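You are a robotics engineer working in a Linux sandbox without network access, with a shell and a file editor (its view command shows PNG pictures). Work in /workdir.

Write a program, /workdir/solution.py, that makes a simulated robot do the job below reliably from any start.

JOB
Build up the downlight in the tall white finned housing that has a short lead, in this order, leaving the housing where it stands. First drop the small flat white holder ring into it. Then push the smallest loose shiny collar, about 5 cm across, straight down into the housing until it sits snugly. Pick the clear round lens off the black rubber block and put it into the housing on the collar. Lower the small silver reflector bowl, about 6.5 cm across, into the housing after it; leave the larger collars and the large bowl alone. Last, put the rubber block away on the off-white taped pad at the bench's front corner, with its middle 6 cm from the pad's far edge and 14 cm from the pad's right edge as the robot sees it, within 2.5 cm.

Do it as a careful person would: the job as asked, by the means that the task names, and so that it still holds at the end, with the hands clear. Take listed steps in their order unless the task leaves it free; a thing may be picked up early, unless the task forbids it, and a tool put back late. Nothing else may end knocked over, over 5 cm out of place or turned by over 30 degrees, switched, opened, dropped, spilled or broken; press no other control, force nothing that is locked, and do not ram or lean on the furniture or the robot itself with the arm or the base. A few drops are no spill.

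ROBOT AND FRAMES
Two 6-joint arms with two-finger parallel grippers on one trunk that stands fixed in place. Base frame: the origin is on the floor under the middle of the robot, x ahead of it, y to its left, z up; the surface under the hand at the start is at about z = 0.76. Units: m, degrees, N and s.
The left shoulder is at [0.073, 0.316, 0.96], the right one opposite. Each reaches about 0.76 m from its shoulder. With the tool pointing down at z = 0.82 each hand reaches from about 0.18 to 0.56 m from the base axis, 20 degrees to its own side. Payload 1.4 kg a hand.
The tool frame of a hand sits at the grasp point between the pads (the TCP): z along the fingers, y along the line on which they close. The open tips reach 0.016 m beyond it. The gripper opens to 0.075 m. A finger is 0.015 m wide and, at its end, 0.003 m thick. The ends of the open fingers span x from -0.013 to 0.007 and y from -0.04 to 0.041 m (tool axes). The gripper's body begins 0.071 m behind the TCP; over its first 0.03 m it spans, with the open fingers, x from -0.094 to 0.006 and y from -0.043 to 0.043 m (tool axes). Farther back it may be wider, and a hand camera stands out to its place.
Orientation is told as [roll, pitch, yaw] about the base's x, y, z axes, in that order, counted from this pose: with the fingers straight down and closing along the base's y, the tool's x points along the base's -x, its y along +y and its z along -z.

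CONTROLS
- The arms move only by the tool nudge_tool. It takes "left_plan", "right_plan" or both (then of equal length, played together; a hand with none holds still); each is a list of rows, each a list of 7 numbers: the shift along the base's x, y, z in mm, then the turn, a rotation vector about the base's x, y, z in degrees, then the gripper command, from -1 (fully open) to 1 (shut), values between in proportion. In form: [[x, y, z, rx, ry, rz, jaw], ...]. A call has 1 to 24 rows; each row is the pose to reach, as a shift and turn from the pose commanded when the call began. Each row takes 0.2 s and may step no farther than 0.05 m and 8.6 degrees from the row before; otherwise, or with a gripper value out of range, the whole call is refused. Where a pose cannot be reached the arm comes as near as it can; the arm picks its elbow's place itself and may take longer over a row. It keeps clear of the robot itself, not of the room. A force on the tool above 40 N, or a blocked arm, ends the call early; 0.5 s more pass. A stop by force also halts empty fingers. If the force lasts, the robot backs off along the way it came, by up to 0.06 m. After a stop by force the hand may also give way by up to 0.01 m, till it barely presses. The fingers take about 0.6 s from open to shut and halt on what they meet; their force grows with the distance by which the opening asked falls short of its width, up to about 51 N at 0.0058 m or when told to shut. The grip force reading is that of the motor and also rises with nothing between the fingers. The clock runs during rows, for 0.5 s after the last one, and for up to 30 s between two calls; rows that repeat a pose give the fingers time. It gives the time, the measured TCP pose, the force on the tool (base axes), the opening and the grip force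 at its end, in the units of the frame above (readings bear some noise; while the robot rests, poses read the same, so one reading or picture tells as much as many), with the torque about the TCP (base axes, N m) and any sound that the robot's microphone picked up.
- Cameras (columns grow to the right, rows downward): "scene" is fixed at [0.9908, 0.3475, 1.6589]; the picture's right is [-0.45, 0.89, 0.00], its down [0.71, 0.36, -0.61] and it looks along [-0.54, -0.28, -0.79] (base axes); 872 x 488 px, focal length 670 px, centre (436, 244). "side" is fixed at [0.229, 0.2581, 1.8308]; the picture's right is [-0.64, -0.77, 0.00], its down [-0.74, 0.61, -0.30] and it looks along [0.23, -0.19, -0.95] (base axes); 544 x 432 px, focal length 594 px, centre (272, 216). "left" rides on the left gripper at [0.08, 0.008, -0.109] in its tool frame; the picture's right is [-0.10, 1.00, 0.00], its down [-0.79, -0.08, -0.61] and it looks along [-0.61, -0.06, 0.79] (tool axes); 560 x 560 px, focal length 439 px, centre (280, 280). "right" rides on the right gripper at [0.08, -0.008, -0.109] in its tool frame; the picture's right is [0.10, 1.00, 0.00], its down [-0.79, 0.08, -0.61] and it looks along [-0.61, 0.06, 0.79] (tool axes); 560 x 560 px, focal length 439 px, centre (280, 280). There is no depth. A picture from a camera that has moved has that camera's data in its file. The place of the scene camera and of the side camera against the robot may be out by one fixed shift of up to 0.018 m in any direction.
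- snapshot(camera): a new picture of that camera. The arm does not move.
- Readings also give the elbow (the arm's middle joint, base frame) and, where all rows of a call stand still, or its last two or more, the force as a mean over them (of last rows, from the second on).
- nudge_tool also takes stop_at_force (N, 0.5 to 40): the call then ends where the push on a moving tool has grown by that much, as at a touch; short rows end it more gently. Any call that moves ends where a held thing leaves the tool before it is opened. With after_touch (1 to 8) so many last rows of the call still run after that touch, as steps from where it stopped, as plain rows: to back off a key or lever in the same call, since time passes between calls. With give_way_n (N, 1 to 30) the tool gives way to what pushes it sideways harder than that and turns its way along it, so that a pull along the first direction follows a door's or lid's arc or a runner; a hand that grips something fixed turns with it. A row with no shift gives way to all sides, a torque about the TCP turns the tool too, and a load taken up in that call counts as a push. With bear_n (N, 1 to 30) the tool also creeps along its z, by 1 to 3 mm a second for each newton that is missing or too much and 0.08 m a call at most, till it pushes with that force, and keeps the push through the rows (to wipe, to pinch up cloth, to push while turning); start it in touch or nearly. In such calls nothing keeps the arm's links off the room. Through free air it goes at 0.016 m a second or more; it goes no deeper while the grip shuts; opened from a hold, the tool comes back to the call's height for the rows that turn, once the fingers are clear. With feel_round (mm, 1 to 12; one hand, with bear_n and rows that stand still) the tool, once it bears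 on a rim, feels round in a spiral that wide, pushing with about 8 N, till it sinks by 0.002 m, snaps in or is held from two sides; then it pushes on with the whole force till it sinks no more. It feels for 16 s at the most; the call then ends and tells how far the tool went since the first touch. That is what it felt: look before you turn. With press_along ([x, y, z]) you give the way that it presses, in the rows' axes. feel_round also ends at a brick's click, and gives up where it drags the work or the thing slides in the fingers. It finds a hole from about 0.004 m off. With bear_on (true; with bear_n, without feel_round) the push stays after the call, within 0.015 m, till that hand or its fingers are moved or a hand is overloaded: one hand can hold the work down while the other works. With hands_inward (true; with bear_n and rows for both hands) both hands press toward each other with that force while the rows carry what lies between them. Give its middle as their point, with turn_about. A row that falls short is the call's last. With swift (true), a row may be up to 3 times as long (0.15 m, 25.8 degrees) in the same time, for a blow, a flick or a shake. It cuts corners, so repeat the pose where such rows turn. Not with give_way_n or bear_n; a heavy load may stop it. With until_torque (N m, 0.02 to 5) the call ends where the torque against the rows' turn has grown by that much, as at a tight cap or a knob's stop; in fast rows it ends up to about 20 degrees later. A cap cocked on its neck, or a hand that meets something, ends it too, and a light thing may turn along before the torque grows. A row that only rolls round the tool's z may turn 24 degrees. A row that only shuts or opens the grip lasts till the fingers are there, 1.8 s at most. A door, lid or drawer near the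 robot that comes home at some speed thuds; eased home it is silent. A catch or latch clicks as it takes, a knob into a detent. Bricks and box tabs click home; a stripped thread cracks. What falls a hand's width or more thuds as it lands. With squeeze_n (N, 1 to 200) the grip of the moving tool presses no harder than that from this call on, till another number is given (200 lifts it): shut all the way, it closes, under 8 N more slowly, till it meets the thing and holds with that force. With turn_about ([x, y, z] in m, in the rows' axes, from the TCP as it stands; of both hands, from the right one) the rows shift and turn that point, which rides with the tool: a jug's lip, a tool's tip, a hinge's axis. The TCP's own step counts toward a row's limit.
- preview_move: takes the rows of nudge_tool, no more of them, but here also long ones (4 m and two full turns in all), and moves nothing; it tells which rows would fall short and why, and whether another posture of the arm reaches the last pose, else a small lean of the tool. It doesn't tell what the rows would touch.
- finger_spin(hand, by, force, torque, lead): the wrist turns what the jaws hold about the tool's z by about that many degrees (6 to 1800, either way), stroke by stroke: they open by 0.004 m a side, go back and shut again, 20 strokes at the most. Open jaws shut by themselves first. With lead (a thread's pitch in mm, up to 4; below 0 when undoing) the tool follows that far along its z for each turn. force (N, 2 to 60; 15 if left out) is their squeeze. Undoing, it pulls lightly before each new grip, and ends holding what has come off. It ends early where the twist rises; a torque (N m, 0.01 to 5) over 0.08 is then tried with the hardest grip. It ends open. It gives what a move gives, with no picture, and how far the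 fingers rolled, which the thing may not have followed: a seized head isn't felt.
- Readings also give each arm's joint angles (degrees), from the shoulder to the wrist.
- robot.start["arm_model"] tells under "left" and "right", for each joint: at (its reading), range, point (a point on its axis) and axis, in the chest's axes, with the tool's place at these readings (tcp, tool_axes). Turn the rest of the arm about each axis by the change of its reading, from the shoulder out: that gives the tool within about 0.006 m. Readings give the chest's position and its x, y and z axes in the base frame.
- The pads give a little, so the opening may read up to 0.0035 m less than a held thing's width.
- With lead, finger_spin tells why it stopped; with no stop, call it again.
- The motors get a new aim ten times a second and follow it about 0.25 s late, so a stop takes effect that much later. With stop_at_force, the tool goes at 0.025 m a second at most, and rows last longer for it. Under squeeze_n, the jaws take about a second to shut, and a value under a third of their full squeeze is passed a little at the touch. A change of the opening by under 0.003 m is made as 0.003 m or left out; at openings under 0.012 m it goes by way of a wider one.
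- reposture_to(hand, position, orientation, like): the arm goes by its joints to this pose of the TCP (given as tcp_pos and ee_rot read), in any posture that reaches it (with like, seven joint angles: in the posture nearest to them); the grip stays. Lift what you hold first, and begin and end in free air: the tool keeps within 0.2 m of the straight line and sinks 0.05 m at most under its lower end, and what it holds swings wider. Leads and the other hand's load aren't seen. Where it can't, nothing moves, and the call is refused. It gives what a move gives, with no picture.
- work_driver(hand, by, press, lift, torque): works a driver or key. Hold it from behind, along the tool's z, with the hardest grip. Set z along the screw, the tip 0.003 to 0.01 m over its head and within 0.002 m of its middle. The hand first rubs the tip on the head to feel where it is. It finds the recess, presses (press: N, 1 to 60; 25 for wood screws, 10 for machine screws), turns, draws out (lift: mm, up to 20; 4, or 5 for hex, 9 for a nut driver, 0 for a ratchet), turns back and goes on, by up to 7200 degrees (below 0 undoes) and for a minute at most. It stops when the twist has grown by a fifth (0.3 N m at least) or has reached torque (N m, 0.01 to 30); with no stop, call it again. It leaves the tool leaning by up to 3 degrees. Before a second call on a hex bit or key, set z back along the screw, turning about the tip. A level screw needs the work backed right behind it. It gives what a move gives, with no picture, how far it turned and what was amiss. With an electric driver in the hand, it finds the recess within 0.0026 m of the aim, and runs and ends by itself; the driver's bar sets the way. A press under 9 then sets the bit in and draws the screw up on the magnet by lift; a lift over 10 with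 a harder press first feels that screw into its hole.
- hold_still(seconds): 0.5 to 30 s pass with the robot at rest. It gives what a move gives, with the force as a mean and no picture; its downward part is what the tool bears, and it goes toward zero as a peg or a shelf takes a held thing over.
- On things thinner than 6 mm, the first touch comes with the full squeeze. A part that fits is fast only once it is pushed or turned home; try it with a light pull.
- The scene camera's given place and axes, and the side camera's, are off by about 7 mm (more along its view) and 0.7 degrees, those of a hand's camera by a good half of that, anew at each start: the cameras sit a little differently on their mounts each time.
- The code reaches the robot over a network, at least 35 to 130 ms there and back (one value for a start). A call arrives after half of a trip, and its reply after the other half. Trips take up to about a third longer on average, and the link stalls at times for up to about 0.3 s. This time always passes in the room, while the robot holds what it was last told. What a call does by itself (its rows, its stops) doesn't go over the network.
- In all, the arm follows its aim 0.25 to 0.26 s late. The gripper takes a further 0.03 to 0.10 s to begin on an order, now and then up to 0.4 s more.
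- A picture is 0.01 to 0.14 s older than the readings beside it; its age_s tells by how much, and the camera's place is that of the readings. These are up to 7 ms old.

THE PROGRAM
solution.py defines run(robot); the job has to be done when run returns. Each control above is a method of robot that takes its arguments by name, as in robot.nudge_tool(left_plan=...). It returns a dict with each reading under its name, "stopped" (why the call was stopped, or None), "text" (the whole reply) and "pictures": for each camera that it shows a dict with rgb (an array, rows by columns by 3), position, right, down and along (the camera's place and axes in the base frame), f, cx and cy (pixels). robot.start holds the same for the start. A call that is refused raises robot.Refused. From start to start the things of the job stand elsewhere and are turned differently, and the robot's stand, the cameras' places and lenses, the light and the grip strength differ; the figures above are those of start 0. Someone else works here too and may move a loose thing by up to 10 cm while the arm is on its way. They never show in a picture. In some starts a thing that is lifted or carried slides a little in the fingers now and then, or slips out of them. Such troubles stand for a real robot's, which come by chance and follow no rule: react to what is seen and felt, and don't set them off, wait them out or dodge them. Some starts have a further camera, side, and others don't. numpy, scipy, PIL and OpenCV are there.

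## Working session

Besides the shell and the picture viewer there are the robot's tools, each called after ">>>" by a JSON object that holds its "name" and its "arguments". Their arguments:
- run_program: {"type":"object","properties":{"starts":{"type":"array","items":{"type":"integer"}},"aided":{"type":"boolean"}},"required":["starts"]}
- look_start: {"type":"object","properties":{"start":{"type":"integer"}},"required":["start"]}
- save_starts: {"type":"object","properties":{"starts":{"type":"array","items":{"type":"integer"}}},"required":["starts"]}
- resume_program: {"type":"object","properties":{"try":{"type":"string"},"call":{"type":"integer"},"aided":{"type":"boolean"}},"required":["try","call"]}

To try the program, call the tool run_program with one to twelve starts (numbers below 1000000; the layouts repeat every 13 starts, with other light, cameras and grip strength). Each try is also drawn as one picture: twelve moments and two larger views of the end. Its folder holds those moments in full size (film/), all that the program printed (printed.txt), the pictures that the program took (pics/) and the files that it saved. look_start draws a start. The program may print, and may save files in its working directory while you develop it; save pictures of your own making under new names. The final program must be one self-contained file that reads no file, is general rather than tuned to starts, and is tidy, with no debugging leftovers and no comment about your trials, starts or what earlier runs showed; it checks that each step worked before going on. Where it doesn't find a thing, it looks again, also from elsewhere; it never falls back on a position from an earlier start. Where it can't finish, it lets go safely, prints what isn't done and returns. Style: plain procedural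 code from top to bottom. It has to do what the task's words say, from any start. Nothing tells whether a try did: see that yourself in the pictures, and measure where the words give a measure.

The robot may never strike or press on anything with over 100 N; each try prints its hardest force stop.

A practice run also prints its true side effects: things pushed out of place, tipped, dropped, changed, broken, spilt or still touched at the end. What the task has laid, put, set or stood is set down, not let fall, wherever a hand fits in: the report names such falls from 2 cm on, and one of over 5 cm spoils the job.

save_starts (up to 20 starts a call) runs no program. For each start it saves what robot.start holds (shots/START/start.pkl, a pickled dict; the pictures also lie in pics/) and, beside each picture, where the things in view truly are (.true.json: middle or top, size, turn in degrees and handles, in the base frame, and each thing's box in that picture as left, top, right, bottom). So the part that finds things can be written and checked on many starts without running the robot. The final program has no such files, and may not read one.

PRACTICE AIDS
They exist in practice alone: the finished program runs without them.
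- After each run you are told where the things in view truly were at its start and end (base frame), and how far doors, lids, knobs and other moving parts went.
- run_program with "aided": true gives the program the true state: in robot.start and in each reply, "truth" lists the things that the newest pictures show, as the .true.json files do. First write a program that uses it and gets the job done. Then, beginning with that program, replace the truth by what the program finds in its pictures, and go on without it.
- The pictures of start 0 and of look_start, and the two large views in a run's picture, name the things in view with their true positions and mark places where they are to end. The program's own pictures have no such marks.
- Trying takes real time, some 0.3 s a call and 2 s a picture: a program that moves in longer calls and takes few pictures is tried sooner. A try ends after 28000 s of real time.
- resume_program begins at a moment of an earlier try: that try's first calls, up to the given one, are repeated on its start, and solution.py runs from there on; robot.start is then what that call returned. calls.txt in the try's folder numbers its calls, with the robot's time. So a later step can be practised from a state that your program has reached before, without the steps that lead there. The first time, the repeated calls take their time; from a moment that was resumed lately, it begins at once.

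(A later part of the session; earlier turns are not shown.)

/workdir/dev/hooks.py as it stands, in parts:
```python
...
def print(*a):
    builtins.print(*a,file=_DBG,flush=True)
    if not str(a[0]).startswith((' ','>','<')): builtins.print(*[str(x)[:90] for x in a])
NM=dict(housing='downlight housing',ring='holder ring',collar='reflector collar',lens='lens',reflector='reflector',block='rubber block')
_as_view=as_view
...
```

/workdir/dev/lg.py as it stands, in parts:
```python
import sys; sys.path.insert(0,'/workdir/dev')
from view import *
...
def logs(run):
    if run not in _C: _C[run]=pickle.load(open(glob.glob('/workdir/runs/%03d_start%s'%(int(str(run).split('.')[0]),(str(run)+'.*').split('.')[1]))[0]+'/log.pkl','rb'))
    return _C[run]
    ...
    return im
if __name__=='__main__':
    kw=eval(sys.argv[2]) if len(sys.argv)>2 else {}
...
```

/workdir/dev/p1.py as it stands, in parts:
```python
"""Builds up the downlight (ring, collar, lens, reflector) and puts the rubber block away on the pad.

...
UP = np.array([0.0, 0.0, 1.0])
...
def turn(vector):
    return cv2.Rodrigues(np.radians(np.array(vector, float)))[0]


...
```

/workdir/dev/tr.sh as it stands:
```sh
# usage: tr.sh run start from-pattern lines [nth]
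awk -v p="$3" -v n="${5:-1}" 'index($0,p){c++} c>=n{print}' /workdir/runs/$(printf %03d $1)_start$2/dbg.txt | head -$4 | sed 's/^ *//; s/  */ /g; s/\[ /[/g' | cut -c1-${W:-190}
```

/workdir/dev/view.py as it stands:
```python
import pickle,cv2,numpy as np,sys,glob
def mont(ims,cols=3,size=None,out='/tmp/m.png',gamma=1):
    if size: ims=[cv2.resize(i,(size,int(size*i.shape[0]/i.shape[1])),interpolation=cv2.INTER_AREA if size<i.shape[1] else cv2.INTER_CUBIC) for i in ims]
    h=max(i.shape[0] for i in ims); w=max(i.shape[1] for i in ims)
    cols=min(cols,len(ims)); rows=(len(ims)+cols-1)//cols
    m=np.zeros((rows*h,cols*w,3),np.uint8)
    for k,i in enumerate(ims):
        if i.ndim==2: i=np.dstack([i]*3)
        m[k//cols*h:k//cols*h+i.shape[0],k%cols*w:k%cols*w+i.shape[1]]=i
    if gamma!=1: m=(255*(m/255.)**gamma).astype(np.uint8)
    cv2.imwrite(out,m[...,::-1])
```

```bash
cd /workdir; grep -c . runs/025_start6/dbg.txt; grep -n "SOUND\|STOPPED" runs/025_start6/dbg.txt; sh dev/tr.sh 25 6 "release ring" 3;  sh dev/tr.sh 25 6 "release collar" 42 | cut -c1-170; grep -i -m5 "sound\|click" runs/025_start6/calls.txt; head -c 600 runs/025_start6/calls.txt
```

```text
671
release ring top [588.1 5.6 818.1] off [2.9 -1.6 1.6]
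TRUE [('ring', [0.589, 0.014, 0.81], 1, [0.808, 0.812]), ('housing', [0.593, 0.011, 0.794], 0, [0.76, 0.828])]
. 38 gap>41.0 tip [585.5 7.4 815.7] F [-7.5 4. 0.2] gap 40.9/0 H [593 11 794] t0 rin-H [-4 3] bot 776 t0
release collar top [588.8 10.4 846.7] off [3.9 -2. 19.2]
TRUE [('collar', [0.588, 0.015, 0.823], 0, [0.809, 0.838]), ('housing', [0.594, 0.012, 0.794], 0, [0.76, 0.828])]
. 120 gap>55.2 tip [585.2 13.1 828.6] F [0.3 -0.8 -1.8] gap 54.9/0 H [593 12 795] t1 col-H [-4 3] bot 776 t1
TRUE [('collar', [0.589, 0.015, 0.79], 1, [0.776, 0.805]), ('housing', [0.593, 0.012, 0.795], 1, [0.76, 0.829])]
. 121 gap>0.0 tip [582.4 16.4 828. ] F [3.6 -1.7 -0.9] gap 0.0/29 H [593 12 794] t0 col-H [-4 3] bot 776 t0
. 122 move<rise tip [580.9 16.8 848.4] F [0.6 0.7 -3.1] gap 0.0/29 H [593 12 794] t0 col-H [-4 3] bot 776 t0
> look_inside ['collar'] t=99.9 call=122
. 123 move<rise tip [582.4 16.3 879. ] F [-8.9 4.5 -0.5] gap 0.0/30 H [593 12 794] t0 col-H [-4 3] bot 776 t0
. 124 move<travel tip [603.4 15.8 909.4] F [-11.2 5.8 -2.4] gap 0.0/29 H [593 12 794] t0 col-H [-4 3] bot 776 t0
. 125 move<travel tip [622.8 13.7 938.3] F [4.8 -1.2 1.9] gap 0.0/29 H [593 12 794] t0 col-H [-4 3] bot 776 t0
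[54] look_inside housing [587.2 12.8 832.7] d [-3.2 3.8 -3.8] tilt [1.5 2.7] q 0.94 err [-5.8 0.8 5.7]
[55] look_inside collar [581.5 17.3 810.5] d [-4.6 3.9 1.8] tilt [-2. 0.8] q 0.58 err [-7.5 2.3 6.5]
< tip [622.8 13.7 938.3] gap 0.0 F [4.8 -1.2 1.9] [-4.7 3.9 0. ]
. 127 gap>0.0 tip [621.2 14.3 936.6] F [8.4 -3. 1.9] gap 0.0/29 H [593 12 794] t0 col-H [-4 3] bot 776 t0
> press_collar [] t=104.9 call=127
. 128 move<travel tip [607.9 10.6 912.7] F [-7.6 3.8 -1.1] gap 0.0/29 H [593 12 794] t0 col-H [-4 3] bot 776 t0
. 129 move<travel tip [589.3 8. 875.8] F [12.3 -7. 2.9] gap 0.0/29 H [593 12 794] t0 col-H [-4 3] bot 776 t0
. 130 move<travel tip [591.5 9.4 850.1] F [12. -6.1 0.3] gap 0.0/29 H [593 12 794] t0 col-H [-4 3] bot 776 t0
[56] confirm housing [590.7 8. 837. ] d [0.3 -1. 0.5] tilt [0.5 0.9] q 0.96 err [-2.3 -4. 10. ]
. 132 move<press_collar tip [587.3 10.5 821.2] F [2.2 -2. 0.7] gap 0.0/29 H [593 12 794] t0 col-H [-4 3] bot 776 t0
[57] confirm housing [590.6 6.7 835.6] d [-0.6 -1.1 -1.5] tilt [-0.1 0.1] q 0.89 err [-2.4 -5.3 8.6]
. 134 trim<settle tip [585.5 9.1 818. ] F [0.9 -0.1 2.1] gap 0.0/29 H [593 12 794] t0 col-H [-4 3] bot 776 t0
. 135 trim<settle tip [586.4 10.6 818. ] F [-0.9 -0.9 1. ] gap 0.0/29 H [593 12 794] t0 col-H [-4 3] bot 776 t0
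. 136 trim<settle tip [586.2 11.5 816.6] F [-5.7 3.1 -0.8] gap 0.0/29 H [593 12 794] t0 col-H [-4 3] bot 776 t0
. 137 press_collar<g tip [582.6 12.3 810.3] F [-3.5 1.6 5.7] gap 0.0/29 H [593 12 794] t0 col-H [-4 3] bot 776 t0
. 138 press_collar<g tip [581.7 12.1 808.4] F [5.8 -2.6 11.9] gap 0.0/29 H [593 12 794] t0 col-H [-4 3] bot 776 t0
. 139 press_collar<g tip [579.3 13.1 804.9] F [0.1 -0.5 17.3] gap 0.0/30 H [593 12 794] t0 col-H [-4 3] bot 776 t0
. 140 press_collar<g tip [577.3 13.9 800.7] F [-0.4 0.4 22.5] gap 0.0/29 H [593 12 794] t0 col-H [-4 3] bot 776 t0
. 141 press_collar<g tip [582.3 11. 811.5] F [0.1 0.2 2.8] gap 0.0/29 H [593 12 794] t0 col-H [-4 3] bot 776 t0
. 142 move<rise tip [582.4 11.7 853.4] F [12.1 -7. 0.9] gap 0.0/29 H [593 12 794] t0 col-H [-4 3] bot 776 t0
< tip [582.4 11.7 853.4] gap 0.0 F [12.1 -7. 0.9] None
> look_inside ['collar'] t=117.3 call=142
. 143 move<rise tip [584.5 11.4 879.3] F [-4.8 2.2 -0.2] gap 0.0/29 H [593 12 794] t0 col-H [-4 3] bot 776 t0
. 144 move<travel tip [605.5 11.2 906.7] F [-5.8 2.3 -1.4] gap 0.0/29 H [593 12 794] t0 col-H [-4 3] bot 776 t0
. 145 move<travel tip [620.8 11.5 931.5] F [9.4 -3.9 2.8] gap 0.0/29 H [593 12 794] t0 col-H [-4 3] bot 776 t0
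[58] look_inside housing [592.2 10.7 834.9] d [1.6 4. -0.7] tilt [0.6 1.1] q 0.92 err [-0.8 -1.3 7.9]
[59] look_inside collar [588.5 13.4 810. ] d [-3.3 2.4 -0.9] tilt [4.1 2.3] q 0.66 err [-0.5 -1.6 6. ]
< tip [620.8 11.5 931.5] gap 0.0 F [9.4 -3.9 2.8] [-3.3 2.4 -0. ]
> build_in ['lens'] t=120.5 call=146
> locate ['lens'] t=120.5 call=146
. 149 move<travel tip [492.7 33.6 934.3] F [12.3 -5.3 2.7] gap 0.0/29 H [593 12 794] t0 col-H [-4 3] bot 776 t0
. 150 move<travel tip [366.9 50.5 941.6] F [1.9 -3.9 2.2] gap 0.0/29 H [593 12 794] t0 col-H [-4 3] bot 776 t0
1 1.3 s reposture_to
2 1.4 s snapshot
3 1.6 s snapshot
4 4.6 s reposture_to
5 5.7 s reposture_to
6 7.0 s reposture_to
7 7.1 s snapshot
8 7.3 s snapshot
9 7.5 s snapshot
10 7.7 s snapshot
11 7.9 s snapshot
12 8.1 s snapshot
13 10.6 s reposture_to
14 10.8 s snapshot
15 12.5 s nudge_tool
16 13.9 s reposture_to
17 14.9 s reposture_to
18 15.0 s snapshot
19 16.0 s reposture_to
20 16.1 s snapshot
21 17.1 s reposture_to
22 19.6 s nudge_tool
23 20.5 s reposture_to
24 20.6 s snapshot
25 21.6 s reposture_to
26 22.7 s reposture_to
27 24.0 s reposture_to
28 24.9 s reposture_to
29 25.1 s snapshot
30 26.1 s 
```

```bash
cd /workdir; sh dev/tr.sh 25 6 "take ['reflector'" 110 | cut -c1-160
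```

```text
> take ['reflector', 31] t=151.8 call=183
. 184 gap>52.0 tip [398.8 157.7 933.7] F [1.4 -1.1 0.1] gap 51.4/0 H [593 12 794] t0 len-H [-4 4] bot 804 t0
. 185 move<travel tip [425.5 139.3 875.9] F [5.2 -1.1 0.3] gap 51.4/0 H [593 12 794] t0 len-H [-4 4] bot 804 t0
. 186 move<travel tip [423.7 139.8 824.3] F [-2.3 2.4 2. ] gap 51.4/0 H [593 12 794] t0 len-H [-4 4] bot 804 t0
[72] confirm reflector [424.4 136.7 794.2] d [0.6 -3.4 6.2] tilt [0.3 -0.9] q 0.77 err [-5.6 -3.3 9.2]
. 188 gap>20.0 tip [422.7 139.9 823.1] F [-1.2 1.9 2.4] gap 21.3/0 H [593 12 794] t0 len-H [-4 4] bot 804 t0
. 189 move<take tip [422.7 136.7 804.4] F [0.4 1.2 2.6] gap 21.3/0 H [593 12 794] t0 len-H [-4 4] bot 804 t0
[73] confirm reflector [424.6 135.6 791.4] d [1. -0.8 -2.8] tilt [-0.3 0.3] q 0.75 err [-5.4 -4.4 6.4]
. 191 move<take tip [424.4 136.9 783.3] F [-2.8 -0.4 2.7] gap 21.3/0 H [593 12 794] t0 len-H [-4 4] bot 804 t0
. 192 gap>40.0 tip [425.1 136.6 783.6] F [-1. -0.3 2.4] gap 30.4/0 H [593 12 794] t0 len-H [-4 4] bot 804 t0
. 193 move<take tip [423.6 137.6 802.2] F [-1.6 1.3 -3.1] gap 30.4/0 H [593 12 794] t0 ref-H [-166 128] bot 778 t0
[74] see_load reflector [431.6 133.3 806.3] d [8.3 -3.4 -3.6] tilt [-0.2 -0. ] q 0.88 err [3.6 -6.7 3.3]
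> put_in ['reflector'] t=168.6 call=194
> line_up [0.001] t=168.6 call=194
. 195 move<rise tip [424.5 136.3 877.4] F [1.2 -0.9 -2.3] gap 30.8/0 H [593 12 794] t0 ref-H [-164 128] bot 853 t1
. 196 move<travel tip [477.3 96.8 876.1] F [-6.2 4.1 -0.6] gap 30.8/0 H [593 12 794] t0 ref-H [-111 89] bot 852 t1
. 197 move<travel tip [530.7 56. 874.7] F [-4.4 3.4 -2.2] gap 30.8/0 H [593 12 794] t0 ref-H [-57 49] bot 849 t1
. 198 move<travel tip [585.8 15.9 873.1] F [-0.2 1.2 -0.4] gap 30.8/0 H [593 12 794] t0 ref-H [-2 8] bot 846 t1
. 199 move<travel tip [585.4 15.3 863.1] F [-1.4 0.9 2.3] gap 30.8/0 H [593 12 794] t0 ref-H [-3 9] bot 837 t1
[75] see_load reflector [593. 10.3 867.3] d [0. 0. 0.] tilt [-0.1 -0.4] q 0.68 err [3. -10.7 5.3]
[76] confirm housing [587.3 7.1 835.2] d [-5.7 -3.4 8.2] tilt [-0.1 0.8] q 0.73 err [-5.7 -4.9 8.2]
. 201 trim<line_up tip [578.3 11.6 854.1] F [-4.7 3.3 0. ] gap 30.8/0 H [593 12 794] t0 ref-H [-10 6] bot 827 t1
[77] see_load reflector [585.9 6.6 858.2] d [0. 0. 0.] tilt [-1. 0.7] q 0.62 err [2.9 -11.4 6.2]
[78] confirm housing [587.9 7.9 835.3] d [0.1 0.7 0. ] tilt [0.2 0.2] q 0.78 err [-5.1 -4.1 8.3]
. 203 trim<line_up tip [578.5 14.3 857.6] F [2.5 -1.3 -0.2] gap 30.8/0 H [593 12 794] t0 ref-H [-10 8] bot 829 t1
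[79] see_load reflector [578.7 14.4 866.3] d [-7.3 5.1 4.6] tilt [-0. 1.3] q 0.82 err [-4.3 -5.6 12.3]
[80] confirm housing [588.3 7.4 836.3] d [0.2 -0.4 1. ] tilt [0.3 0.2] q 0.68 err [-4.7 -4.6 9.3]
. 205 move<line_up tip [589.1 7.5 860.5] F [-14.4 7.4 -0.7] gap 30.8/0 H [593 12 794] t0 ref-H [1 1] bot 834 t1
[81] see_load reflector [592.2 6.3 865.3] d [2.9 -1.3 -4. ] tilt [-1.4 -1.2] q 0.76 err [-0.8 -6.7 8.3]
[82] confirm housing [588.8 5.9 835. ] d [0.4 -1.3 -1.5] tilt [-0.6 1.7] q 0.62 err [-4.2 -6.1 8. ]
. 207 trim<line_up tip [585.1 7. 854. ] F [9.2 -3.7 1.5] gap 31.1/0 H [593 12 794] t0 ref-H [-4 1] bot 826 t2
[83] see_load reflector [584.1 7.5 862.6] d [-3.9 1.8 3.7] tilt [-0.7 -1.9] q 0.82 err [-4.9 -5.5 11.6]
[84] confirm housing [589.1 6.3 836.1] d [-0.9 -0. 1. ] tilt [0.5 -1.8] q 0.73 err [-3.9 -5.7 9.1]
. 209 trim<line_up tip [588.4 6.9 852.8] F [-3.6 1.7 0.1] gap 31.1/0 H [593 12 794] t0 ref-H [0 0] bot 825 t2
[85] see_load reflector [587.6 7.5 861.3] d [0. 0. 0.] tilt [-1. -0.7] q 0.56 err [-5.4 -4.5 11.3]
[86] confirm housing [588.3 6.3 835.9] d [0.2 0.3 0. ] tilt [-0.1 -0.1] q 0.73 err [-4.7 -5.7 8.9]
. 211 trim<line_up tip [587.2 6. 857.2] F [-3.4 2.4 -2.6] gap 31.1/0 H [593 12 794] t0 ref-H [-1 0] bot 829 t1
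[87] see_load reflector [586.4 6.5 865.7] d [0. 0. 0.] tilt [-1.2 -0.6] q 0.60 err [-5.6 -5.5 11.7]
[88] confirm housing [588.2 6.1 836.8] d [0. -0.2 0.9] tilt [0. 0.] q 0.72 err [-4.8 -5.9 9.8]
. 213 trim<line_up tip [588.5 5.5 858.3] F [6. -3.6 -0.7] gap 31.1/0 H [593 12 794] t0 ref-H [0 -1] bot 829 t1
[89] see_load reflector [587.7 6. 866.8] d [0. 0. 0.] tilt [-1.2 -1. ] q 0.73 err [-5.3 -5. 12.8]
[90] confirm housing [588.4 6.6 837.1] d [0.1 0.5 0.3] tilt [-0. -0.1] q 0.67 err [-4.6 -5.4 10.1]
. 215 trim<line_up tip [589.6 6.3 859.2] F [8.6 -3.9 0. ] gap 31.1/0 H [593 12 794] t0 ref-H [1 0] bot 830 t1
[91] see_load reflector [596.5 3.8 865.5] d [7.9 -3. -2.3] tilt [-1. -1.8] q 0.69 err [3.5 -8.2 7.5]
[92] confirm housing [590.3 6.9 838. ] d [1.9 0.4 1. ] tilt [0.4 0.9] q 0.72 err [-2.7 -5.1 11. ]
. 217 trim<line_up tip [585.2 9.7 858.7] F [3.7 -1.1 -1.3] gap 31.1/0 H [593 12 794] t0 ref-H [-4 3] bot 830 t2
[93] see_load reflector [582.3 12.4 868.3] d [-9.8 5.2 3.4] tilt [1. 2.2] q 0.55 err [-6.7 -2.6 13.3]
[94] confirm housing [589.2 6.4 836.5] d [-1.6 -0.2 -1.6] tilt [-0.5 -0.8] q 0.69 err [-3.8 -5.6 9.5]
. 219 move<line_up tip [595.5 0.8 859.5] F [-10.8 5.2 -1.6] gap 31.1/0 H [593 12 794] t0 ref-H [7 -5] bot 833 t0
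[95] see_load reflector [599.7 -0.6 865.8] d [7.1 -4.3 -3.2] tilt [-1.9 -3.1] q 0.69 err [-0.3 -7.6 7.8]
[96] confirm housing [588.9 5.3 836.1] d [0.2 -1.4 -0.3] tilt [0.5 1.1] q 0.84 err [-4.1 -6.7 9.1]
. 221 move<line_up tip [581.6 8.9 855.7] F [12.3 -6.2 0.5] gap 31.1/0 H [593 12 794] t0 ref-H [-8 3] bot 826 t3
[97] see_load reflector [585.9 7.5 862. ] d [0. 0. 0.] tilt [-1. -1.6] q 0.68 err [0.9 -7.5 11. ]
[98] confirm housing [589.1 6.5 837.1] d [-0.6 1.5 1.1] tilt [-0.4 -1.2] q 0.71 err [-3.9 -5.5 10.1]
. 223 trim<line_up tip [581.8 8.9 857.2] F [9.1 -5.2 0.3] gap 31.1/0 H [593 12 794] t0 ref-H [-7 3] bot 828 t2
< raised line_up RuntimeError('the reflector would not line up with the housing')
< raised put_in RuntimeError('the reflector would not line up with the housing')
reflector: the reflector would not line up with the housing
> let_go [] t=187.6 call=223
. 225 move<rise tip [582.7 8.2 878.2] F [-7.8 4.8 -0.9] gap 31.5/0 H [593 12 794] t0 ref-H [-6 2] bot 851 t2
. 226 move<travel tip [530.5 48.4 883.3] F [6.3 -3.6 0.8] gap 31.5/0 H [593 12 794] t0 ref-H [-59 39] bot 856 t1
. 227 move<travel tip [473.9 93.6 875. ] F [6. -3.4 -0.3] gap 31.5/0 H [593 12 794] t0 ref-H [-116 84] bot 848 t1
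. 228 move<travel tip [419.3 136.6 873.6] F [5.6 -3.4 -0.1] gap 31.5/0 H [593 12 794] t0 ref-H [-171 127] bot 848 t0
. 229 move<travel tip [418.5 137.8 802.5] F [-0.2 -1. 2.5] gap 31.5/0 H [593 12 794] t0 ref-H [-171 129] bot 778 t1
> lower_till_borne [] t=195.1 call=229
. 230 move<lower_till_borne tip [418.4 137.6 788.4] F [-0.5 0.3 1.9] gap 31.5/0 H [593 12 794] t0 ref-H [-171 129] bot 764 t1
. 231 trim<settle tip [419.7 137.2 788.5] F [-3.2 0.4 0.6] gap 31.5/0 H [593 12 794] t0 ref-H [-170 128] bot 764 t0
. 232 trim<lower_till_borne tip [421.6 135.3 783.4] F [-4.4 2. 5.7] gap 31.8/0 H [593 12 794] t0 ref-H [-168 127] bot 760 t0
. 233 trim<lower_till_borne tip [422.1 136.4 783.3] F [-5.3 1.2 8.5] gap 31.8/0 H [593 12 794] t0 ref-H [-167 127] bot 760 t0
. 234 lower_till_borne<g tip [421.8 135.7 784.3] F [-1.2 -1. 1.7] gap 31.8/0 H [593 12 794] t0 ref-H [-167 127] bot 760 t0
< tip [421.8 135.7 784.3] gap 31.8 F [-1.2 -1. 1.7] None
release reflector top [426.1 134.7 790.7] off [4.3 -1. 6.4]
TRUE [('reflector', [0.426, 0.139, 0.776], 0, [0.76, 0.793]), ('housing', [0.593, 0.012, 0.794], 0, [0.76, 0.828])]
. 235 gap>20.0 tip [422. 136.1 784.3] F [-1.3 0.4 0.5] gap 19.6/0 H [593 12 794] t0 ref-H [-167 127] bot 760 t0
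TRUE [('reflector', [0.426, 0.139, 0.776], 0, [0.76, 0.793]), ('housing', [0.593, 0.012, 0.794], 0, [0.76, 0.828])]
. 236 move<rise tip [422.7 135.4 879.6] F [1.2 -0.4 -0.4] gap 19.6/0 H [593 12 794] t0 ref-H [-167 127] bot 760 t0
. 237 gap>75.0 tip [423.1 135.7 879.6] F [-0.3 0.4 -0.4] gap 74.9/0 H [593 12 794] t0 ref-H [-167 127] bot 760 t0
> locate ['reflector'] t=204.2 call=237
. 240 move<travel tip [396. 147.8 934.6] F [-6.9 3.2 -2.8] gap 74.9/0 H [593 12 794] t0 ref-H [-167 127] bot 760 t0
[99] confirm reflector [420.4 141.5 787.9] d [-1.1 -0.5 2.9] tilt [1.1 -0.8] q 0.95 err [-5.6 2.5 2.9]
> take ['reflector', 31] t=206.6 call=241
. 242 gap>52.0 tip [395.8 147.4 935. ] F [-0.7 1.7 -0.4] gap 51.4/0 H [593 12 794] t0 ref-H [-167 127] bot 760 t0
. 243 move<travel tip [418.1 138.3 874.1] F [5.1 -3.3 -0.9] gap 51.4/0 H [593 12 794] t0 ref-H [-167 127] bot 760 t0
. 244 move<travel tip [418.3 138.4 823.7] F [-1.8 -0.2 2.3] gap 51.4/0 H [593 12 794] t0 ref-H [-167 127] bot 760 t0
[100] confirm reflector [422.4 136.7 791.4] d [4.3 -1.5 3.6] tilt [1. 1.7] q 0.99 err [-3.6 -2.3 6.4]
. 246 gap>20.0 tip [418. 138.6 822.8] F [-0.9 1.1 1.4] gap 21.3/0 H [593 12 794] t0 ref-H [-167 127] bot 760 t0
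. 247 move<take tip [422.4 136. 802.1] F [-4.7 1.9 2.1] gap 21.3/0 H [593 12 794] t0 ref-H [-167 127] bot 760 t0
[101] confirm reflector [423.2 134.3 791.5] d [-0.7 -1.6 -0.2] tilt [-0.2 -0.6] q 0.98 err [-2.8 -4.7 6.5]
. 249 move<take tip [422.3 134.1 783.9] F [2.6 -0.9 0.5] gap 21.3/0 H [593 12 794] t0 ref-H [-167 127] bot 760 t0
. 250 gap>40.0 tip [421.7 133.8 783.3] F [0.4 -0.3 1.8] gap 31.1/0 H [593 12 794] t0 ref-H [-168 127] bot 760 t1
. 251 move<take tip [420.5 134.2 801. ] F [-0.3 0.9 -3.9] gap 31.1/0 H [593 12 794] t0 ref-H [-170 128] bot 777 t1
[102] see_load reflector [426.3 130.8 807.3] d [4.6 -4. -1.8] tilt [-1.3 -1.4] q 0.78 err [3.3 -8.2 5.3]
> put_in ['reflector'] t=224.6 call=252
> line_up [0.001] t=224.6 call=252
. 253 move<rise tip [421.1 133.2 877.4] F [-0.3 0.6 -3.5] gap 31.1/0 H [593 12 794] t0 ref-H [-169 126] bot 853 t1
. 254 move<travel tip [475.6 93.5 876.3] F [-6.6 4.2 0. ] gap 31.1/0 H [593 12 794] t0 ref-H [-114 87] bot 852 t1
. 255 move<travel tip [531.6 53.8 876.5] F [-8.4 5.8 -0.3] gap 31.1/0 H [593 12 794] t0 ref-H [-58 47] bot 852 t1
. 256 move<travel tip [586.8 13.8 871.6] F [-12.3 7. -1.8] gap 31.5/0 H [593 12 794] t0 ref-H [-4 9] bot 843 t1
. 257 move<travel tip [586.8 16.3 857.6] F [5.1 -2.5 -0.9] gap 31.5/0 H [593 12 794] t0 ref-H [-4 9] bot 831 t1
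[103] see_load reflector [591.5 13.4 864.2] d [-1. 0.9 0.2] tilt [-1.9 -3.4] q 0.80 err [2.5 -7.6 8.2]
[104] confirm housing [590.4 7.6 836.7] d [-2.6 -2.9 9.7] tilt [-0.9 -0.9] q 0.82 err [-2.6 -4.4 9.7]
. 259 trim<line_up tip [584.6 11.1 859.3] F [13.4 -7.3 0.3] gap 31.5/0 H [593 12 794] t0 ref-H [-6 4] bot 831 t2
[105] see_load reflector [589.4 8.3 865.8] d [0. 0. 0.] tilt [-2.7 -2.1] q 0.84 err [2.4 -7.7 9.8]
[106] confirm housing [589. 8.2 836.9] d [-0.7 0. 0.5] tilt [0. 0.] q 0.70 err [-4. -3.8 9.9]
. 261 trim<line_up tip [582. 11.9 857.4] F [0.4 -0.4 -2.3] gap 31.5/0 H [593 12 794] t0 ref-H [-8 5] bot 830 t2
[107] see_load reflector [586.7 9. 863.8] d [0. 0. 0.] tilt [-2.4 -1.5] q 0.77 err [1.7 -8. 8.8]
[108] confirm housing [589.1 7.9 836.4] d [0.1 -0.3 -0.5] tilt [-0.1 -0. ] q 0.73 err [-3.9 -4.1 9.4]
. 263 trim<line_up tip [584.7 12.7 859.2] F [13. -7.1 0.6] gap 31.5/0 H [593 12 794] t0 ref-H [-7 4] bot 831 t2
[109] see_load reflector [579.9 14.9 869.5] d [-9.5 5.1 3.7] tilt [-3. -0.9] q 0.64 err [-6.1 -1.1 13.5]
[110] confirm housing [588.7 8. 836.3] d [-0.4 0. -0. ] tilt [0.2 0.2] q 0.71 err [-4.3 -4. 9.3]
```

```bash
cd /workdir; python3 dev/lg.py "25.6:73,74,79,101,102,109" "dict(half=150,K=1.8,cols=3,dots=True)"
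```

```text
(no output)
```

View /tmp/m.png

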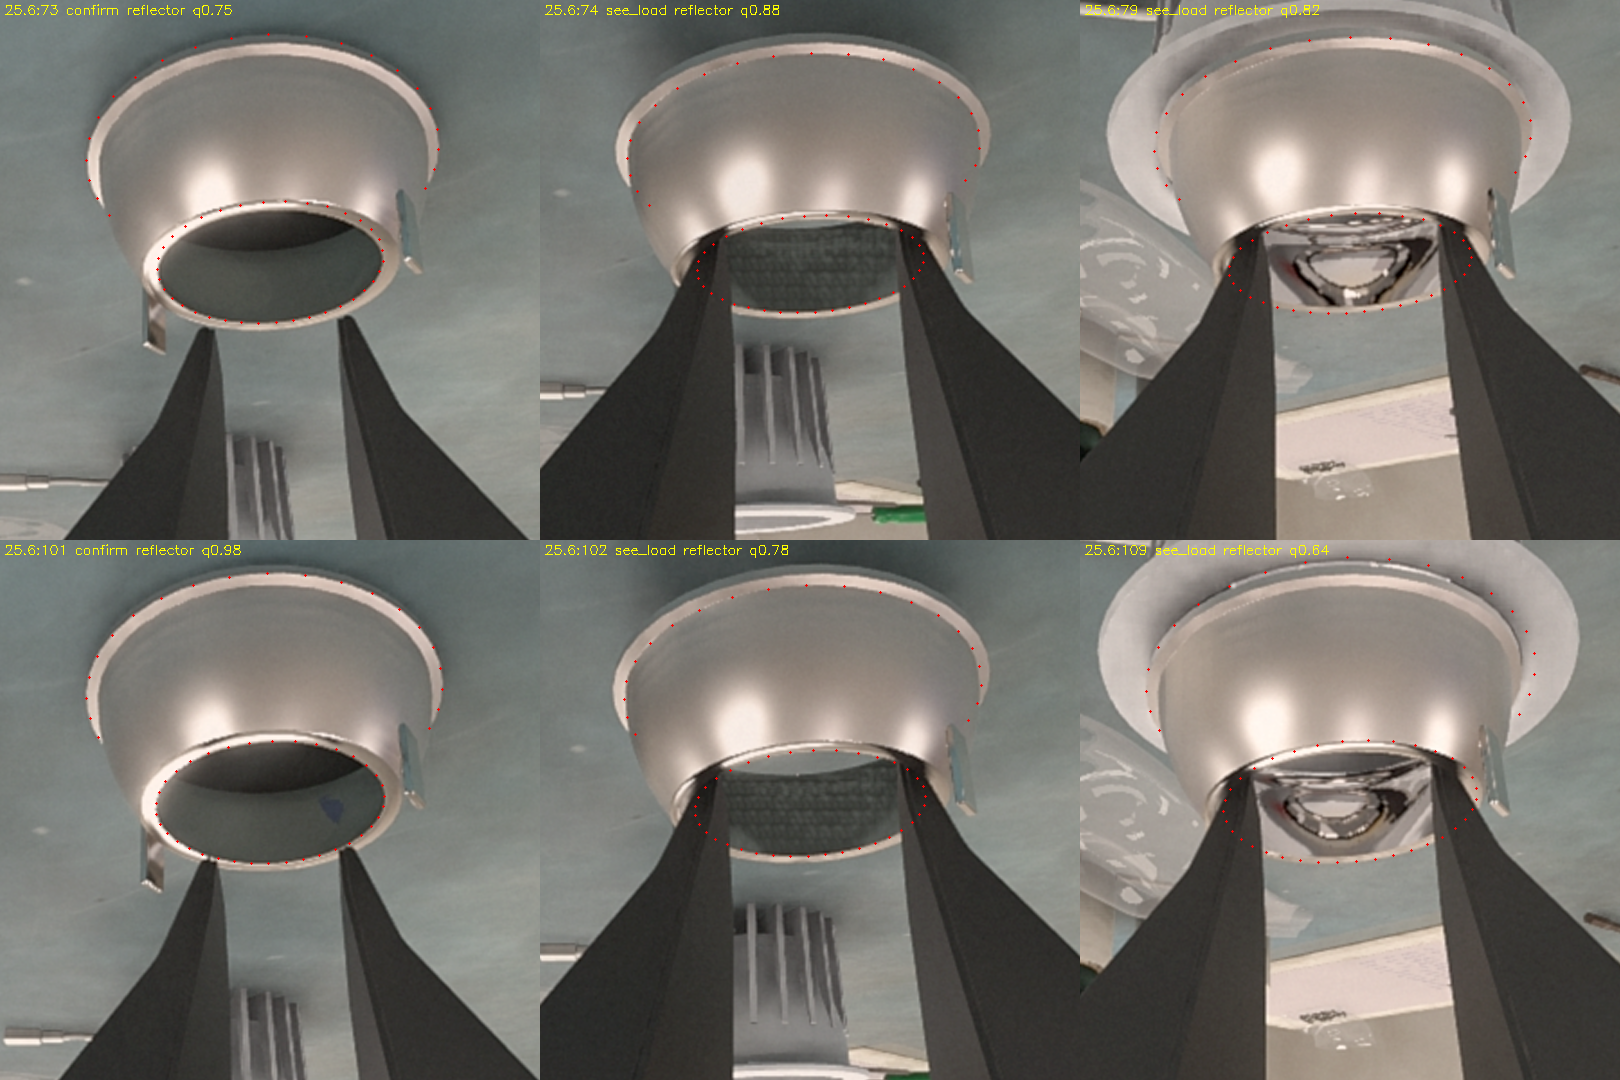

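```bash
cd /workdir; python3 dev/lg.py "25.0:4,7,18,19,20,22" "dict(half=105,K=2.6,cols=3,dots=True)"
```

```text
(no output)
```

View /tmp/m.png

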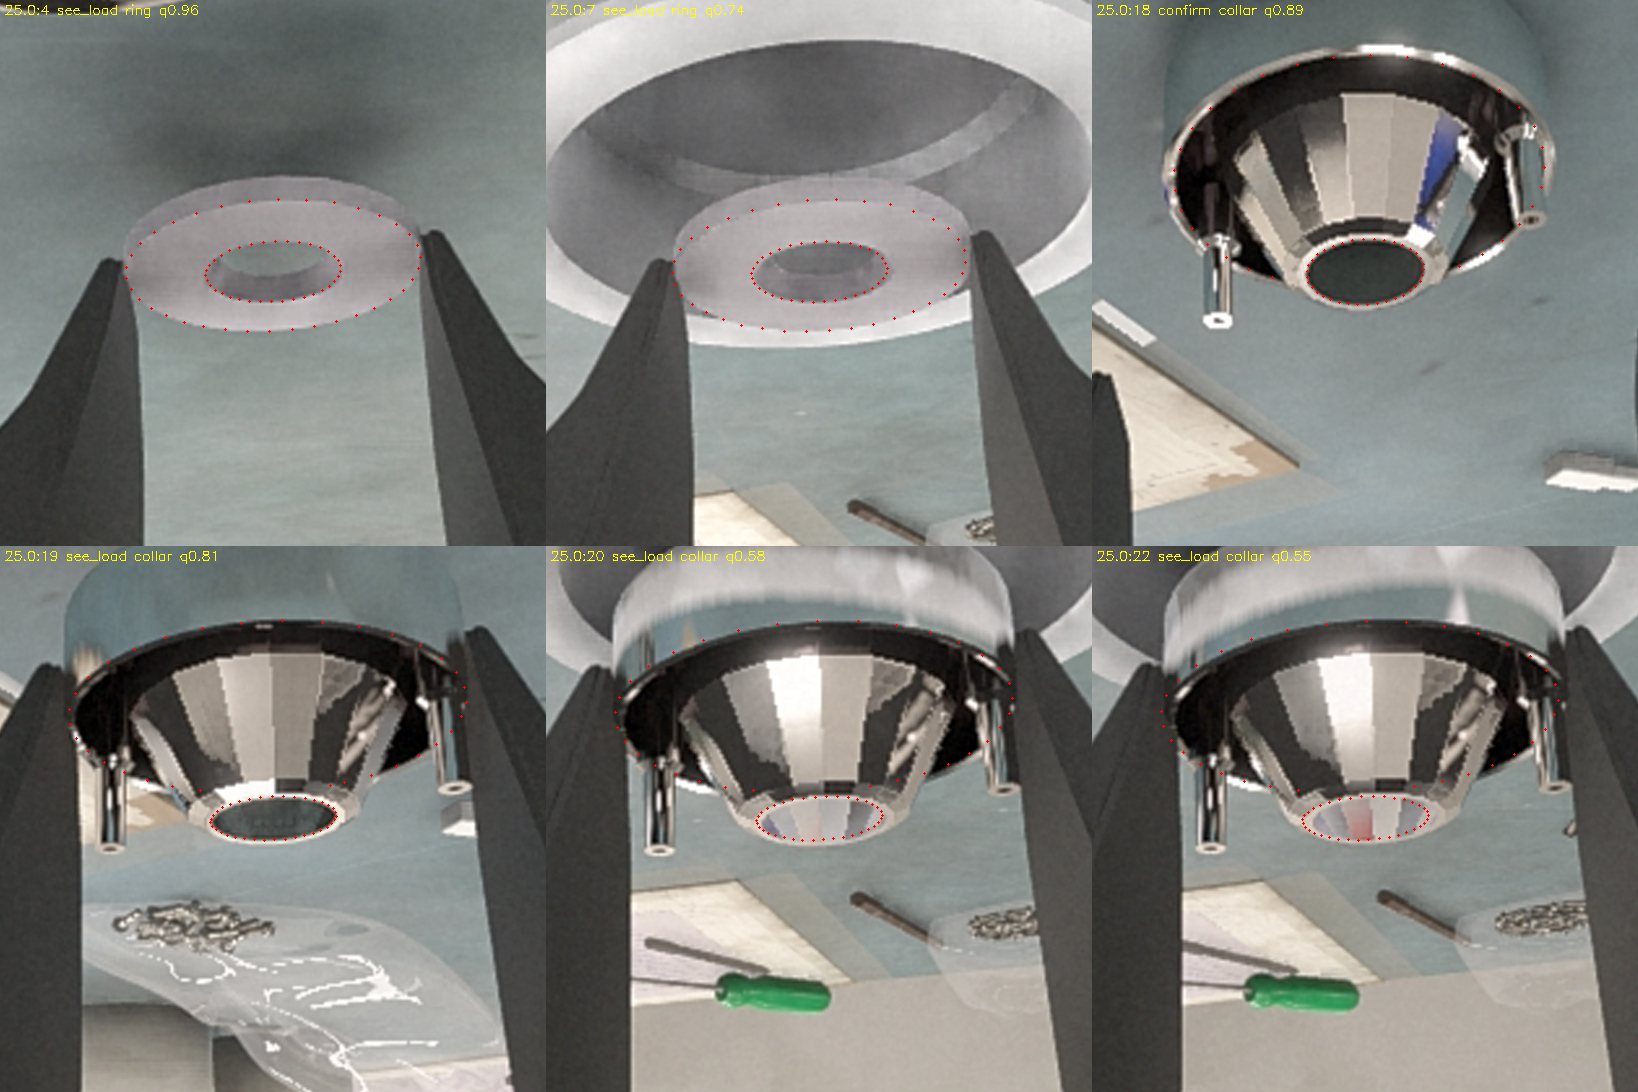

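```bash
cd /workdir; cat > dev/pairs.py <<'E'
import sys; sys.path.insert(0,'/workdir/dev')
from lg import *
NM=dict(housing='downlight housing',ring='holder ring',collar='reflector collar',lens='lens',reflector='reflector',block='rubber block')
HALF=dict(ring=.0016,collar=.014,lens=.0015,reflector=.0088)
def runs():
    return [f.split('/')[-2].replace('_start','.').lstrip('0') for f in sorted(glob.glob('/workdir/runs/*/log.pkl')) if int(f.split('/')[-2][:3])>=20]
def true_top(l,name):
    t=l['truth'].get(NM[name]); 
    return None if not t else np.array(t['centre'])+(HALF.get(name,.033))*UP
def pairs(name,who='see_load'):
    """(label, part log, housing log, true top of the part in the view's frame, true tilt, rotation of up)"""
    out=[]
    for r in runs():
        L=logs(r)
        for i,l in enumerate(L):
            if l['name']!=name or not l['tag'].startswith(who) or not l['truth']: continue
            hs=[h for h in L[max(i-1,0):i+2] if h['name']=='housing' and h['view']['id']==l['view']['id'] and h['found']['quality']>.65]
            if not hs or true_top(l,name) is None or true_top(l,'housing') is None: continue
            h=hs[0]; R=turn(h['found']['tilt'])
            if np.linalg.norm(h['found']['tilt'])>3.5: continue
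            out.append((f'{r}:{i}',l,h,h['found']['top']+R@(true_top(l,name)-true_top(l,'housing')),l['truth'][NM[name]]['tilt'],h['found']['tilt']))
    return out
if __name__=='__main__':
    for n in ('ring','collar','lens','reflector'):
        for who in ('see_load','look_inside','lies_in'):
            P=pairs(n,who); print(n,who,len(P),[p[0] for p in P][:60])
E
python3 dev/pairs.py
```

```text
ring see_load 20 ['20.0:5', '20.1:9', '20.1:11', '20.6:5', '20.6:7', '20.6:9', '21.0:8', '21.0:10', '21.0:12', '21.0:14', '21.6:5', '21.6:7', '21.6:9', '21.6:11', '25.0:5', '25.0:7', '25.6:5', '25.6:7', '25.6:9', '25.6:11']
ring look_inside 1 ['25.0:15']
ring lies_in 5 ['20.0:8', '20.1:14', '20.6:12', '21.0:17', '21.6:14']
collar see_load 33 ['20.0:13', '20.0:15', '20.0:17', '20.0:19', '20.0:21', '20.1:19', '20.1:21', '20.6:17', '20.6:19', '20.6:21', '21.0:22', '21.0:24', '21.0:26', '21.0:28', '21.0:30', '21.0:32', '21.0:34', '21.6:19', '21.6:21', '21.6:23', '25.0:20', '25.0:22', '25.6:20', '25.6:22', '25.6:26', '25.6:28', '25.6:30', '25.6:34', '25.6:36', '25.6:40', '25.6:42', '25.6:47', '25.6:49']
collar look_inside 3 ['25.0:27', '25.6:55', '25.6:59']
collar lies_in 3 ['20.6:25', '21.0:37', '21.6:26']
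lens see_load 27 ['20.6:31', '20.6:33', '20.6:35', '20.6:37', '21.0:43', '21.0:45', '21.0:47', '21.0:49', '21.0:51', '21.0:53', '21.0:55', '21.0:57', '21.0:64', '21.0:66', '21.0:68', '21.0:70', '21.0:72', '21.0:74', '21.0:76', '21.0:78', '21.0:85', '21.0:87', '21.6:32', '21.6:34', '21.6:36', '21.6:38', '25.6:65']
lens look_inside 1 ['25.6:70']
lens lies_in 3 ['20.6:40', '21.0:90', '21.6:41']
reflector see_load 86 ['20.6:45', '20.6:52', '20.6:54', '20.6:56', '20.6:58', '20.6:60', '20.6:62', '20.6:64', '20.6:66', '20.6:87', '20.6:92', '20.6:94', '20.6:96', '20.6:98', '20.6:100', '20.6:102', '20.6:104', '20.6:106', '20.6:108', '20.6:114', '20.6:116', '20.6:118', '20.6:120', '20.6:122', '20.6:124', '20.6:126', '20.6:128', '20.6:132', '20.6:134', '20.6:136', '20.6:142', '20.6:144', '20.6:146', '21.0:95', '21.6:46', '21.6:48', '25.6:75', '25.6:77', '25.6:79', '25.6:83', '25.6:85', '25.6:87', '25.6:89', '25.6:91', '25.6:93', '25.6:95', '25.6:97', '25.6:103', '25.6:105', '25.6:107', '25.6:109', '25.6:111', '25.6:113', '25.6:115', '25.6:120', '25.6:122', '25.6:124', '25.6:132', '25.6:134', '25.6:138']
reflector look_inside 0 []
reflector lies_in 3 ['20.6:149', '21.0:98', '21.6:51']
```

```bash
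cd /workdir; sh dev/tr.sh 25 6 "put_in ['collar'" 84 | grep -v "^> line\|see_load" | cut -c1-150 | sed 's/H \[593 1. 79.\] t0//'
```

```text
> put_in ['collar'] t=55.2 call=61
. 62 move<rise tip [403.8 -64.6 879.7] F [0.4 0.2 -2.3] gap 50.4/13  col-H [-183 -70] bot 861 t0
. 63 move<travel tip [465.5 -39.7 876. ] F [-7.6 4.9 -0.5] gap 50.4/13  col-H [-121 -45] bot 858 t1
. 64 move<travel tip [529.3 -14.3 874.5] F [-8.9 4.9 -1.2] gap 50.4/12  col-H [-58 -21] bot 857 t1
. 65 move<travel tip [595.1 8.9 878. ] F [-3.4 0.9 -0.7] gap 50.4/13  col-H [-5 7] bot 839 t3
. 66 move<travel tip [589.8 11.5 842.6] F [14.1 -7.7 -0.2] gap 50.4/12  col-H [3 2] bot 829 t1
[21] confirm housing [591.7 6.4 835.8] d [-1.3 -2.6 8.8] tilt [0.8 -0.9] q 0.83 err [-1.3 -4.6 8.8]
. 68 trim<line_up tip [590. 6.1 847.4] F [-9.8 5.4 -1.7] gap 50.4/13  col-H [1 -1] bot 828 t2
[23] confirm housing [591.2 6.3 836.6] d [-0.1 0.3 0.8] tilt [-0. -0.1] q 0.89 err [-1.8 -4.7 9.6]
> sink_loose [] t=61.7 call=69
. 70 move<sink_loose tip [588.7 6.3 824. ] F [-11.5 4.5 -0.4] gap 50.4/13  col-H [0 0] bot 805 t3
[24] confirm housing [590. 6.8 835.4] d [-1.1 0.5 -1.2] tilt [-0.7 -1. ] q 0.59 err [-3. -4.2 8.4]
. 72 trim<sink_loose tip [586.8 9.7 825.1] F [2.1 -0.8 -2.9] gap 50.4/13  col-H [-2 2] bot 805 t3
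[25] confirm housing [590.3 7.8 836.5] d [0.4 0.9 1.2] tilt [0.1 -0.1] q 0.49 err [-2.7 -3.2 9.5]
. 74 move<rise tip [589.5 7.7 879.1] F [-11.2 6. -1.5] gap 50.4/13  col-H [-10 6] bot 841 t5
. 75 move<travel tip [587.6 10.8 871.7] F [13.4 -6.2 1.9] gap 50.4/12  col-H [6 2] bot 866 t2
. 76 move<travel tip [588.1 8.2 860.6] F [11.8 -5.7 0.1] gap 50.4/13  col-H [0 3] bot 841 t1
[27] confirm housing [589.7 5. 836.7] d [-0.3 -1.9 1.3] tilt [0.7 0.9] q 0.82 err [-3.3 -6. 9.7]
. 78 move<line_up tip [588.5 5.9 851.6] F [-11.8 6.4 -1.2] gap 50.4/13  col-H [1 1] bot 835 t0
[29] confirm housing [589.9 4.1 835.6] d [-0.3 -0.4 -1.2] tilt [-0. 0.1] q 0.85 err [-3.1 -6.9 8.6]
. 80 trim<line_up tip [584.5 7.4 848.2] F [-12.7 7.7 -0.3] gap 50.4/13  col-H [-3 3] bot 831 t1
[31] confirm housing [588.7 4.9 835.6] d [-1.2 0.8 -0. ] tilt [-0.6 -1. ] q 0.71 err [-4.3 -6.1 8.6]
> sink_loose [] t=69.3 call=81
. 82 move<sink_loose tip [582.7 7. 825. ] F [-8.3 4.5 0.6] gap 50.4/13  col-H [-4 3] bot 808 t1
[32] confirm housing [588.8 4.9 835. ] d [0.6 -0.3 -0.4] tilt [-0.1 -0.2] q 0.52 err [-4.2 -6.1 8. ]
. 84 trim<sink_loose tip [583.5 8.5 824. ] F [1.8 -1.8 1.4] gap 50.4/13  col-H [-4 3] bot 806 t1
[33] confirm housing [588.9 5.7 834.9] d [0.1 0.8 -0.1] tilt [0.3 0.6] q 0.49 err [-4.1 -5.3 7.9]
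. 86 move<rise tip [582. 9.8 870.6] F [-12.7 7.3 -2.3] gap 50.4/13  col-H [-7 4] bot 851 t2
. 87 move<travel tip [585.5 5.2 874.9] F [0.4 0. -0.2] gap 50.4/12  col-H [-2 0] bot 856 t1
. 88 move<travel tip [585.3 6.8 859.7] F [8.7 -4.5 -0.3] gap 50.4/12  col-H [-3 1] bot 841 t1
[35] confirm housing [589.6 5.9 837.2] d [0.8 0.9 2.2] tilt [0.7 1.2] q 0.83 err [-3.4 -5.1 10.2]
. 90 trim<line_up tip [586.4 7.3 851.7] F [1.2 0.7 1.4] gap 50.4/13  col-H [-1 2] bot 834 t1
[37] confirm housing [590. 4.9 835.6] d [-0.4 -0.5 -1.8] tilt [0.1 0.1] q 0.78 err [-3. -6.1 8.6]
> sink_loose [] t=75.7 call=91
. 92 move<sink_loose tip [585.5 7.2 826.5] F [-5. 4. 0.] gap 50.4/13  col-H [-2 2] bot 810 t0
[38] confirm housing [588.8 5.6 835.5] d [-1.3 0.7 -0.1] tilt [-0.7 -1.2] q 0.56 err [-4.2 -5.4 8.5]
. 94 trim<sink_loose tip [585.5 8.3 823.6] F [7.2 -4.5 1.4] gap 50.4/12  col-H [-2 2] bot 806 t0
[39] confirm housing [588.9 6. 835.4] d [0.2 0.3 0.2] tilt [0.1 0.2] q 0.47 err [-4.1 -5. 8.4]
. 96 move<rise tip [587.7 7.1 884.8] F [11. -6.2 1.2] gap 50.4/12  col-H [-1 0] bot 866 t1
. 97 move<travel tip [584.2 7.1 871.6] F [8.7 -3.6 0.8] gap 50.4/12  col-H [-4 2] bot 853 t1
. 98 move<travel tip [585.8 9. 859.1] F [6.6 -3.7 2.3] gap 50.4/13  col-H [-3 1] bot 840 t1
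[41] confirm housing [590.4 6.8 836.8] d [1.8 1.1 1.5] tilt [0.6 1.1] q 0.78 err [-2.6 -4.2 9.8]
. 100 trim<line_up tip [585.7 10.4 847.8] F [-1.5 1.1 1.6] gap 50.4/13  col-H [-3 3] bot 831 t1
[43] confirm housing [589.8 7.2 835.4] d [-1.3 0.8 -1.6] tilt [-0.6 -1.1] q 0.71 err [-3.2 -3.8 8.4]
> sink_loose [] t=82.0 call=101
. 102 move<sink_loose tip [584.1 10.5 826.9] F [2.6 -2.5 0.3] gap 50.4/13  col-H [-4 4] bot 809 t0
[44] confirm housing [589.4 7.3 835.5] d [0.2 -0.2 0.2] tilt [0. 0.1] q 0.54 err [-3.6 -3.7 8.5]
. 104 trim<sink_loose tip [584.8 10.9 825.4] F [-4. 1.6 0.5] gap 50.4/13  col-H [-4 3] bot 808 t0
[45] confirm housing [589.5 8. 835.2] d [0.1 0.7 -0.3] tilt [-0.1 0.1] q 0.50 err [-3.5 -3. 8.2]
. 106 trim<sink_loose tip [584.3 10.7 824.3] F [-6.6 3.7 0. ] gap 50.4/13  col-H [-4 3] bot 808 t0
[46] confirm housing [589.3 7.4 835. ] d [-0.3 -0.6 -0.2] tilt [0.1 -0.2] q 0.49 err [-3.7 -3.6 8. ]
. 108 move<rise tip [584.3 11.8 880.1] F [-11.5 4.9 -2.2] gap 50.4/12  col-H [-5 4] bot 863 t0
. 109 move<travel tip [585.5 9.6 873.4] F [1.5 -1.5 0.1] gap 50.4/12  col-H [-4 1] bot 855 t1
. 110 move<travel tip [585.7 9. 859.4] F [7.1 -4.5 -0.1] gap 50.4/13  col-H [-4 1] bot 841 t1
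[48] confirm housing [591.3 8.1 837. ] d [1.7 0.1 1.9] tilt [0.5 0.8] q 0.81 err [-1.7 -2.9 10. ]
. 112 trim<line_up tip [588.4 11.1 848.4] F [0.2 -1.7 2.1] gap 50.4/13  col-H [-1 3] bot 831 t1
[50] confirm housing [591.3 7.7 835.6] d [-0.5 0. -1.6] tilt [0.2 0.3] q 0.78 err [-1.7 -3.3 8.6]
> sink_loose [] t=89.2 call=113
. 114 move<sink_loose tip [587.7 11.2 825.3] F [3.2 -1.9 0.6] gap 50.4/12  col-H [-2 3] bot 807 t1
[51] confirm housing [590. 8.4 835.4] d [-1.4 0.8 -0.2] tilt [-0.7 -1. ] q 0.50 err [-3. -2.6 8.4]
. 116 trim<sink_loose tip [584.8 11.2 825.5] F [-5.2 3.4 -2.1] gap 50.4/12  col-H [-4 3] bot 808 t0
[52] confirm housing [590.1 8.7 836.2] d [0.2 0.2 1. ] tilt [-0.1 -0.2] q 0.52 err [-2.9 -3.3 9.2]
. 118 trim<sink_loose tip [584.9 12.4 827.4] F [8. -4.8 -2.3] gap 50.4/13 H [594 12 794] t0 col-H [-6 3] bot 809 t0
[53] confirm housing [590.4 9. 836.4] d [0.3 0.3 0.2] tilt [0.2 0. ] q 0.54 err [-3.6 -3. 9.4]
release collar top [588.8 10.4 846.7] off [3.9 -2. 19.2]
TRUE [('collar', [0.588, 0.015, 0.823], 0, [0.809, 0.838]), ('housing', [0.594, 0.012, 0.794], 0, [0.76, 0.828])]
. 120 gap>55.2 tip [585.2 13.1 828.6] F [0.3 -0.8 -1.8] gap 54.9/0 H [593 12 795] t1 col-H [-4 3] bot 776 t1
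TRUE [('collar', [0.589, 0.015, 0.79], 1, [0.776, 0.805]), ('housing', [0.593, 0.012, 0.795], 1, [0.76, 0.829])]
```

```bash
cd /workdir; python3 dev/lg.py "25.6:23,25,33,13 25.0:25,13" "dict(half=None,K=0.95,cols=3,dots=True,mask=True)"
```

```text
(no output)
```

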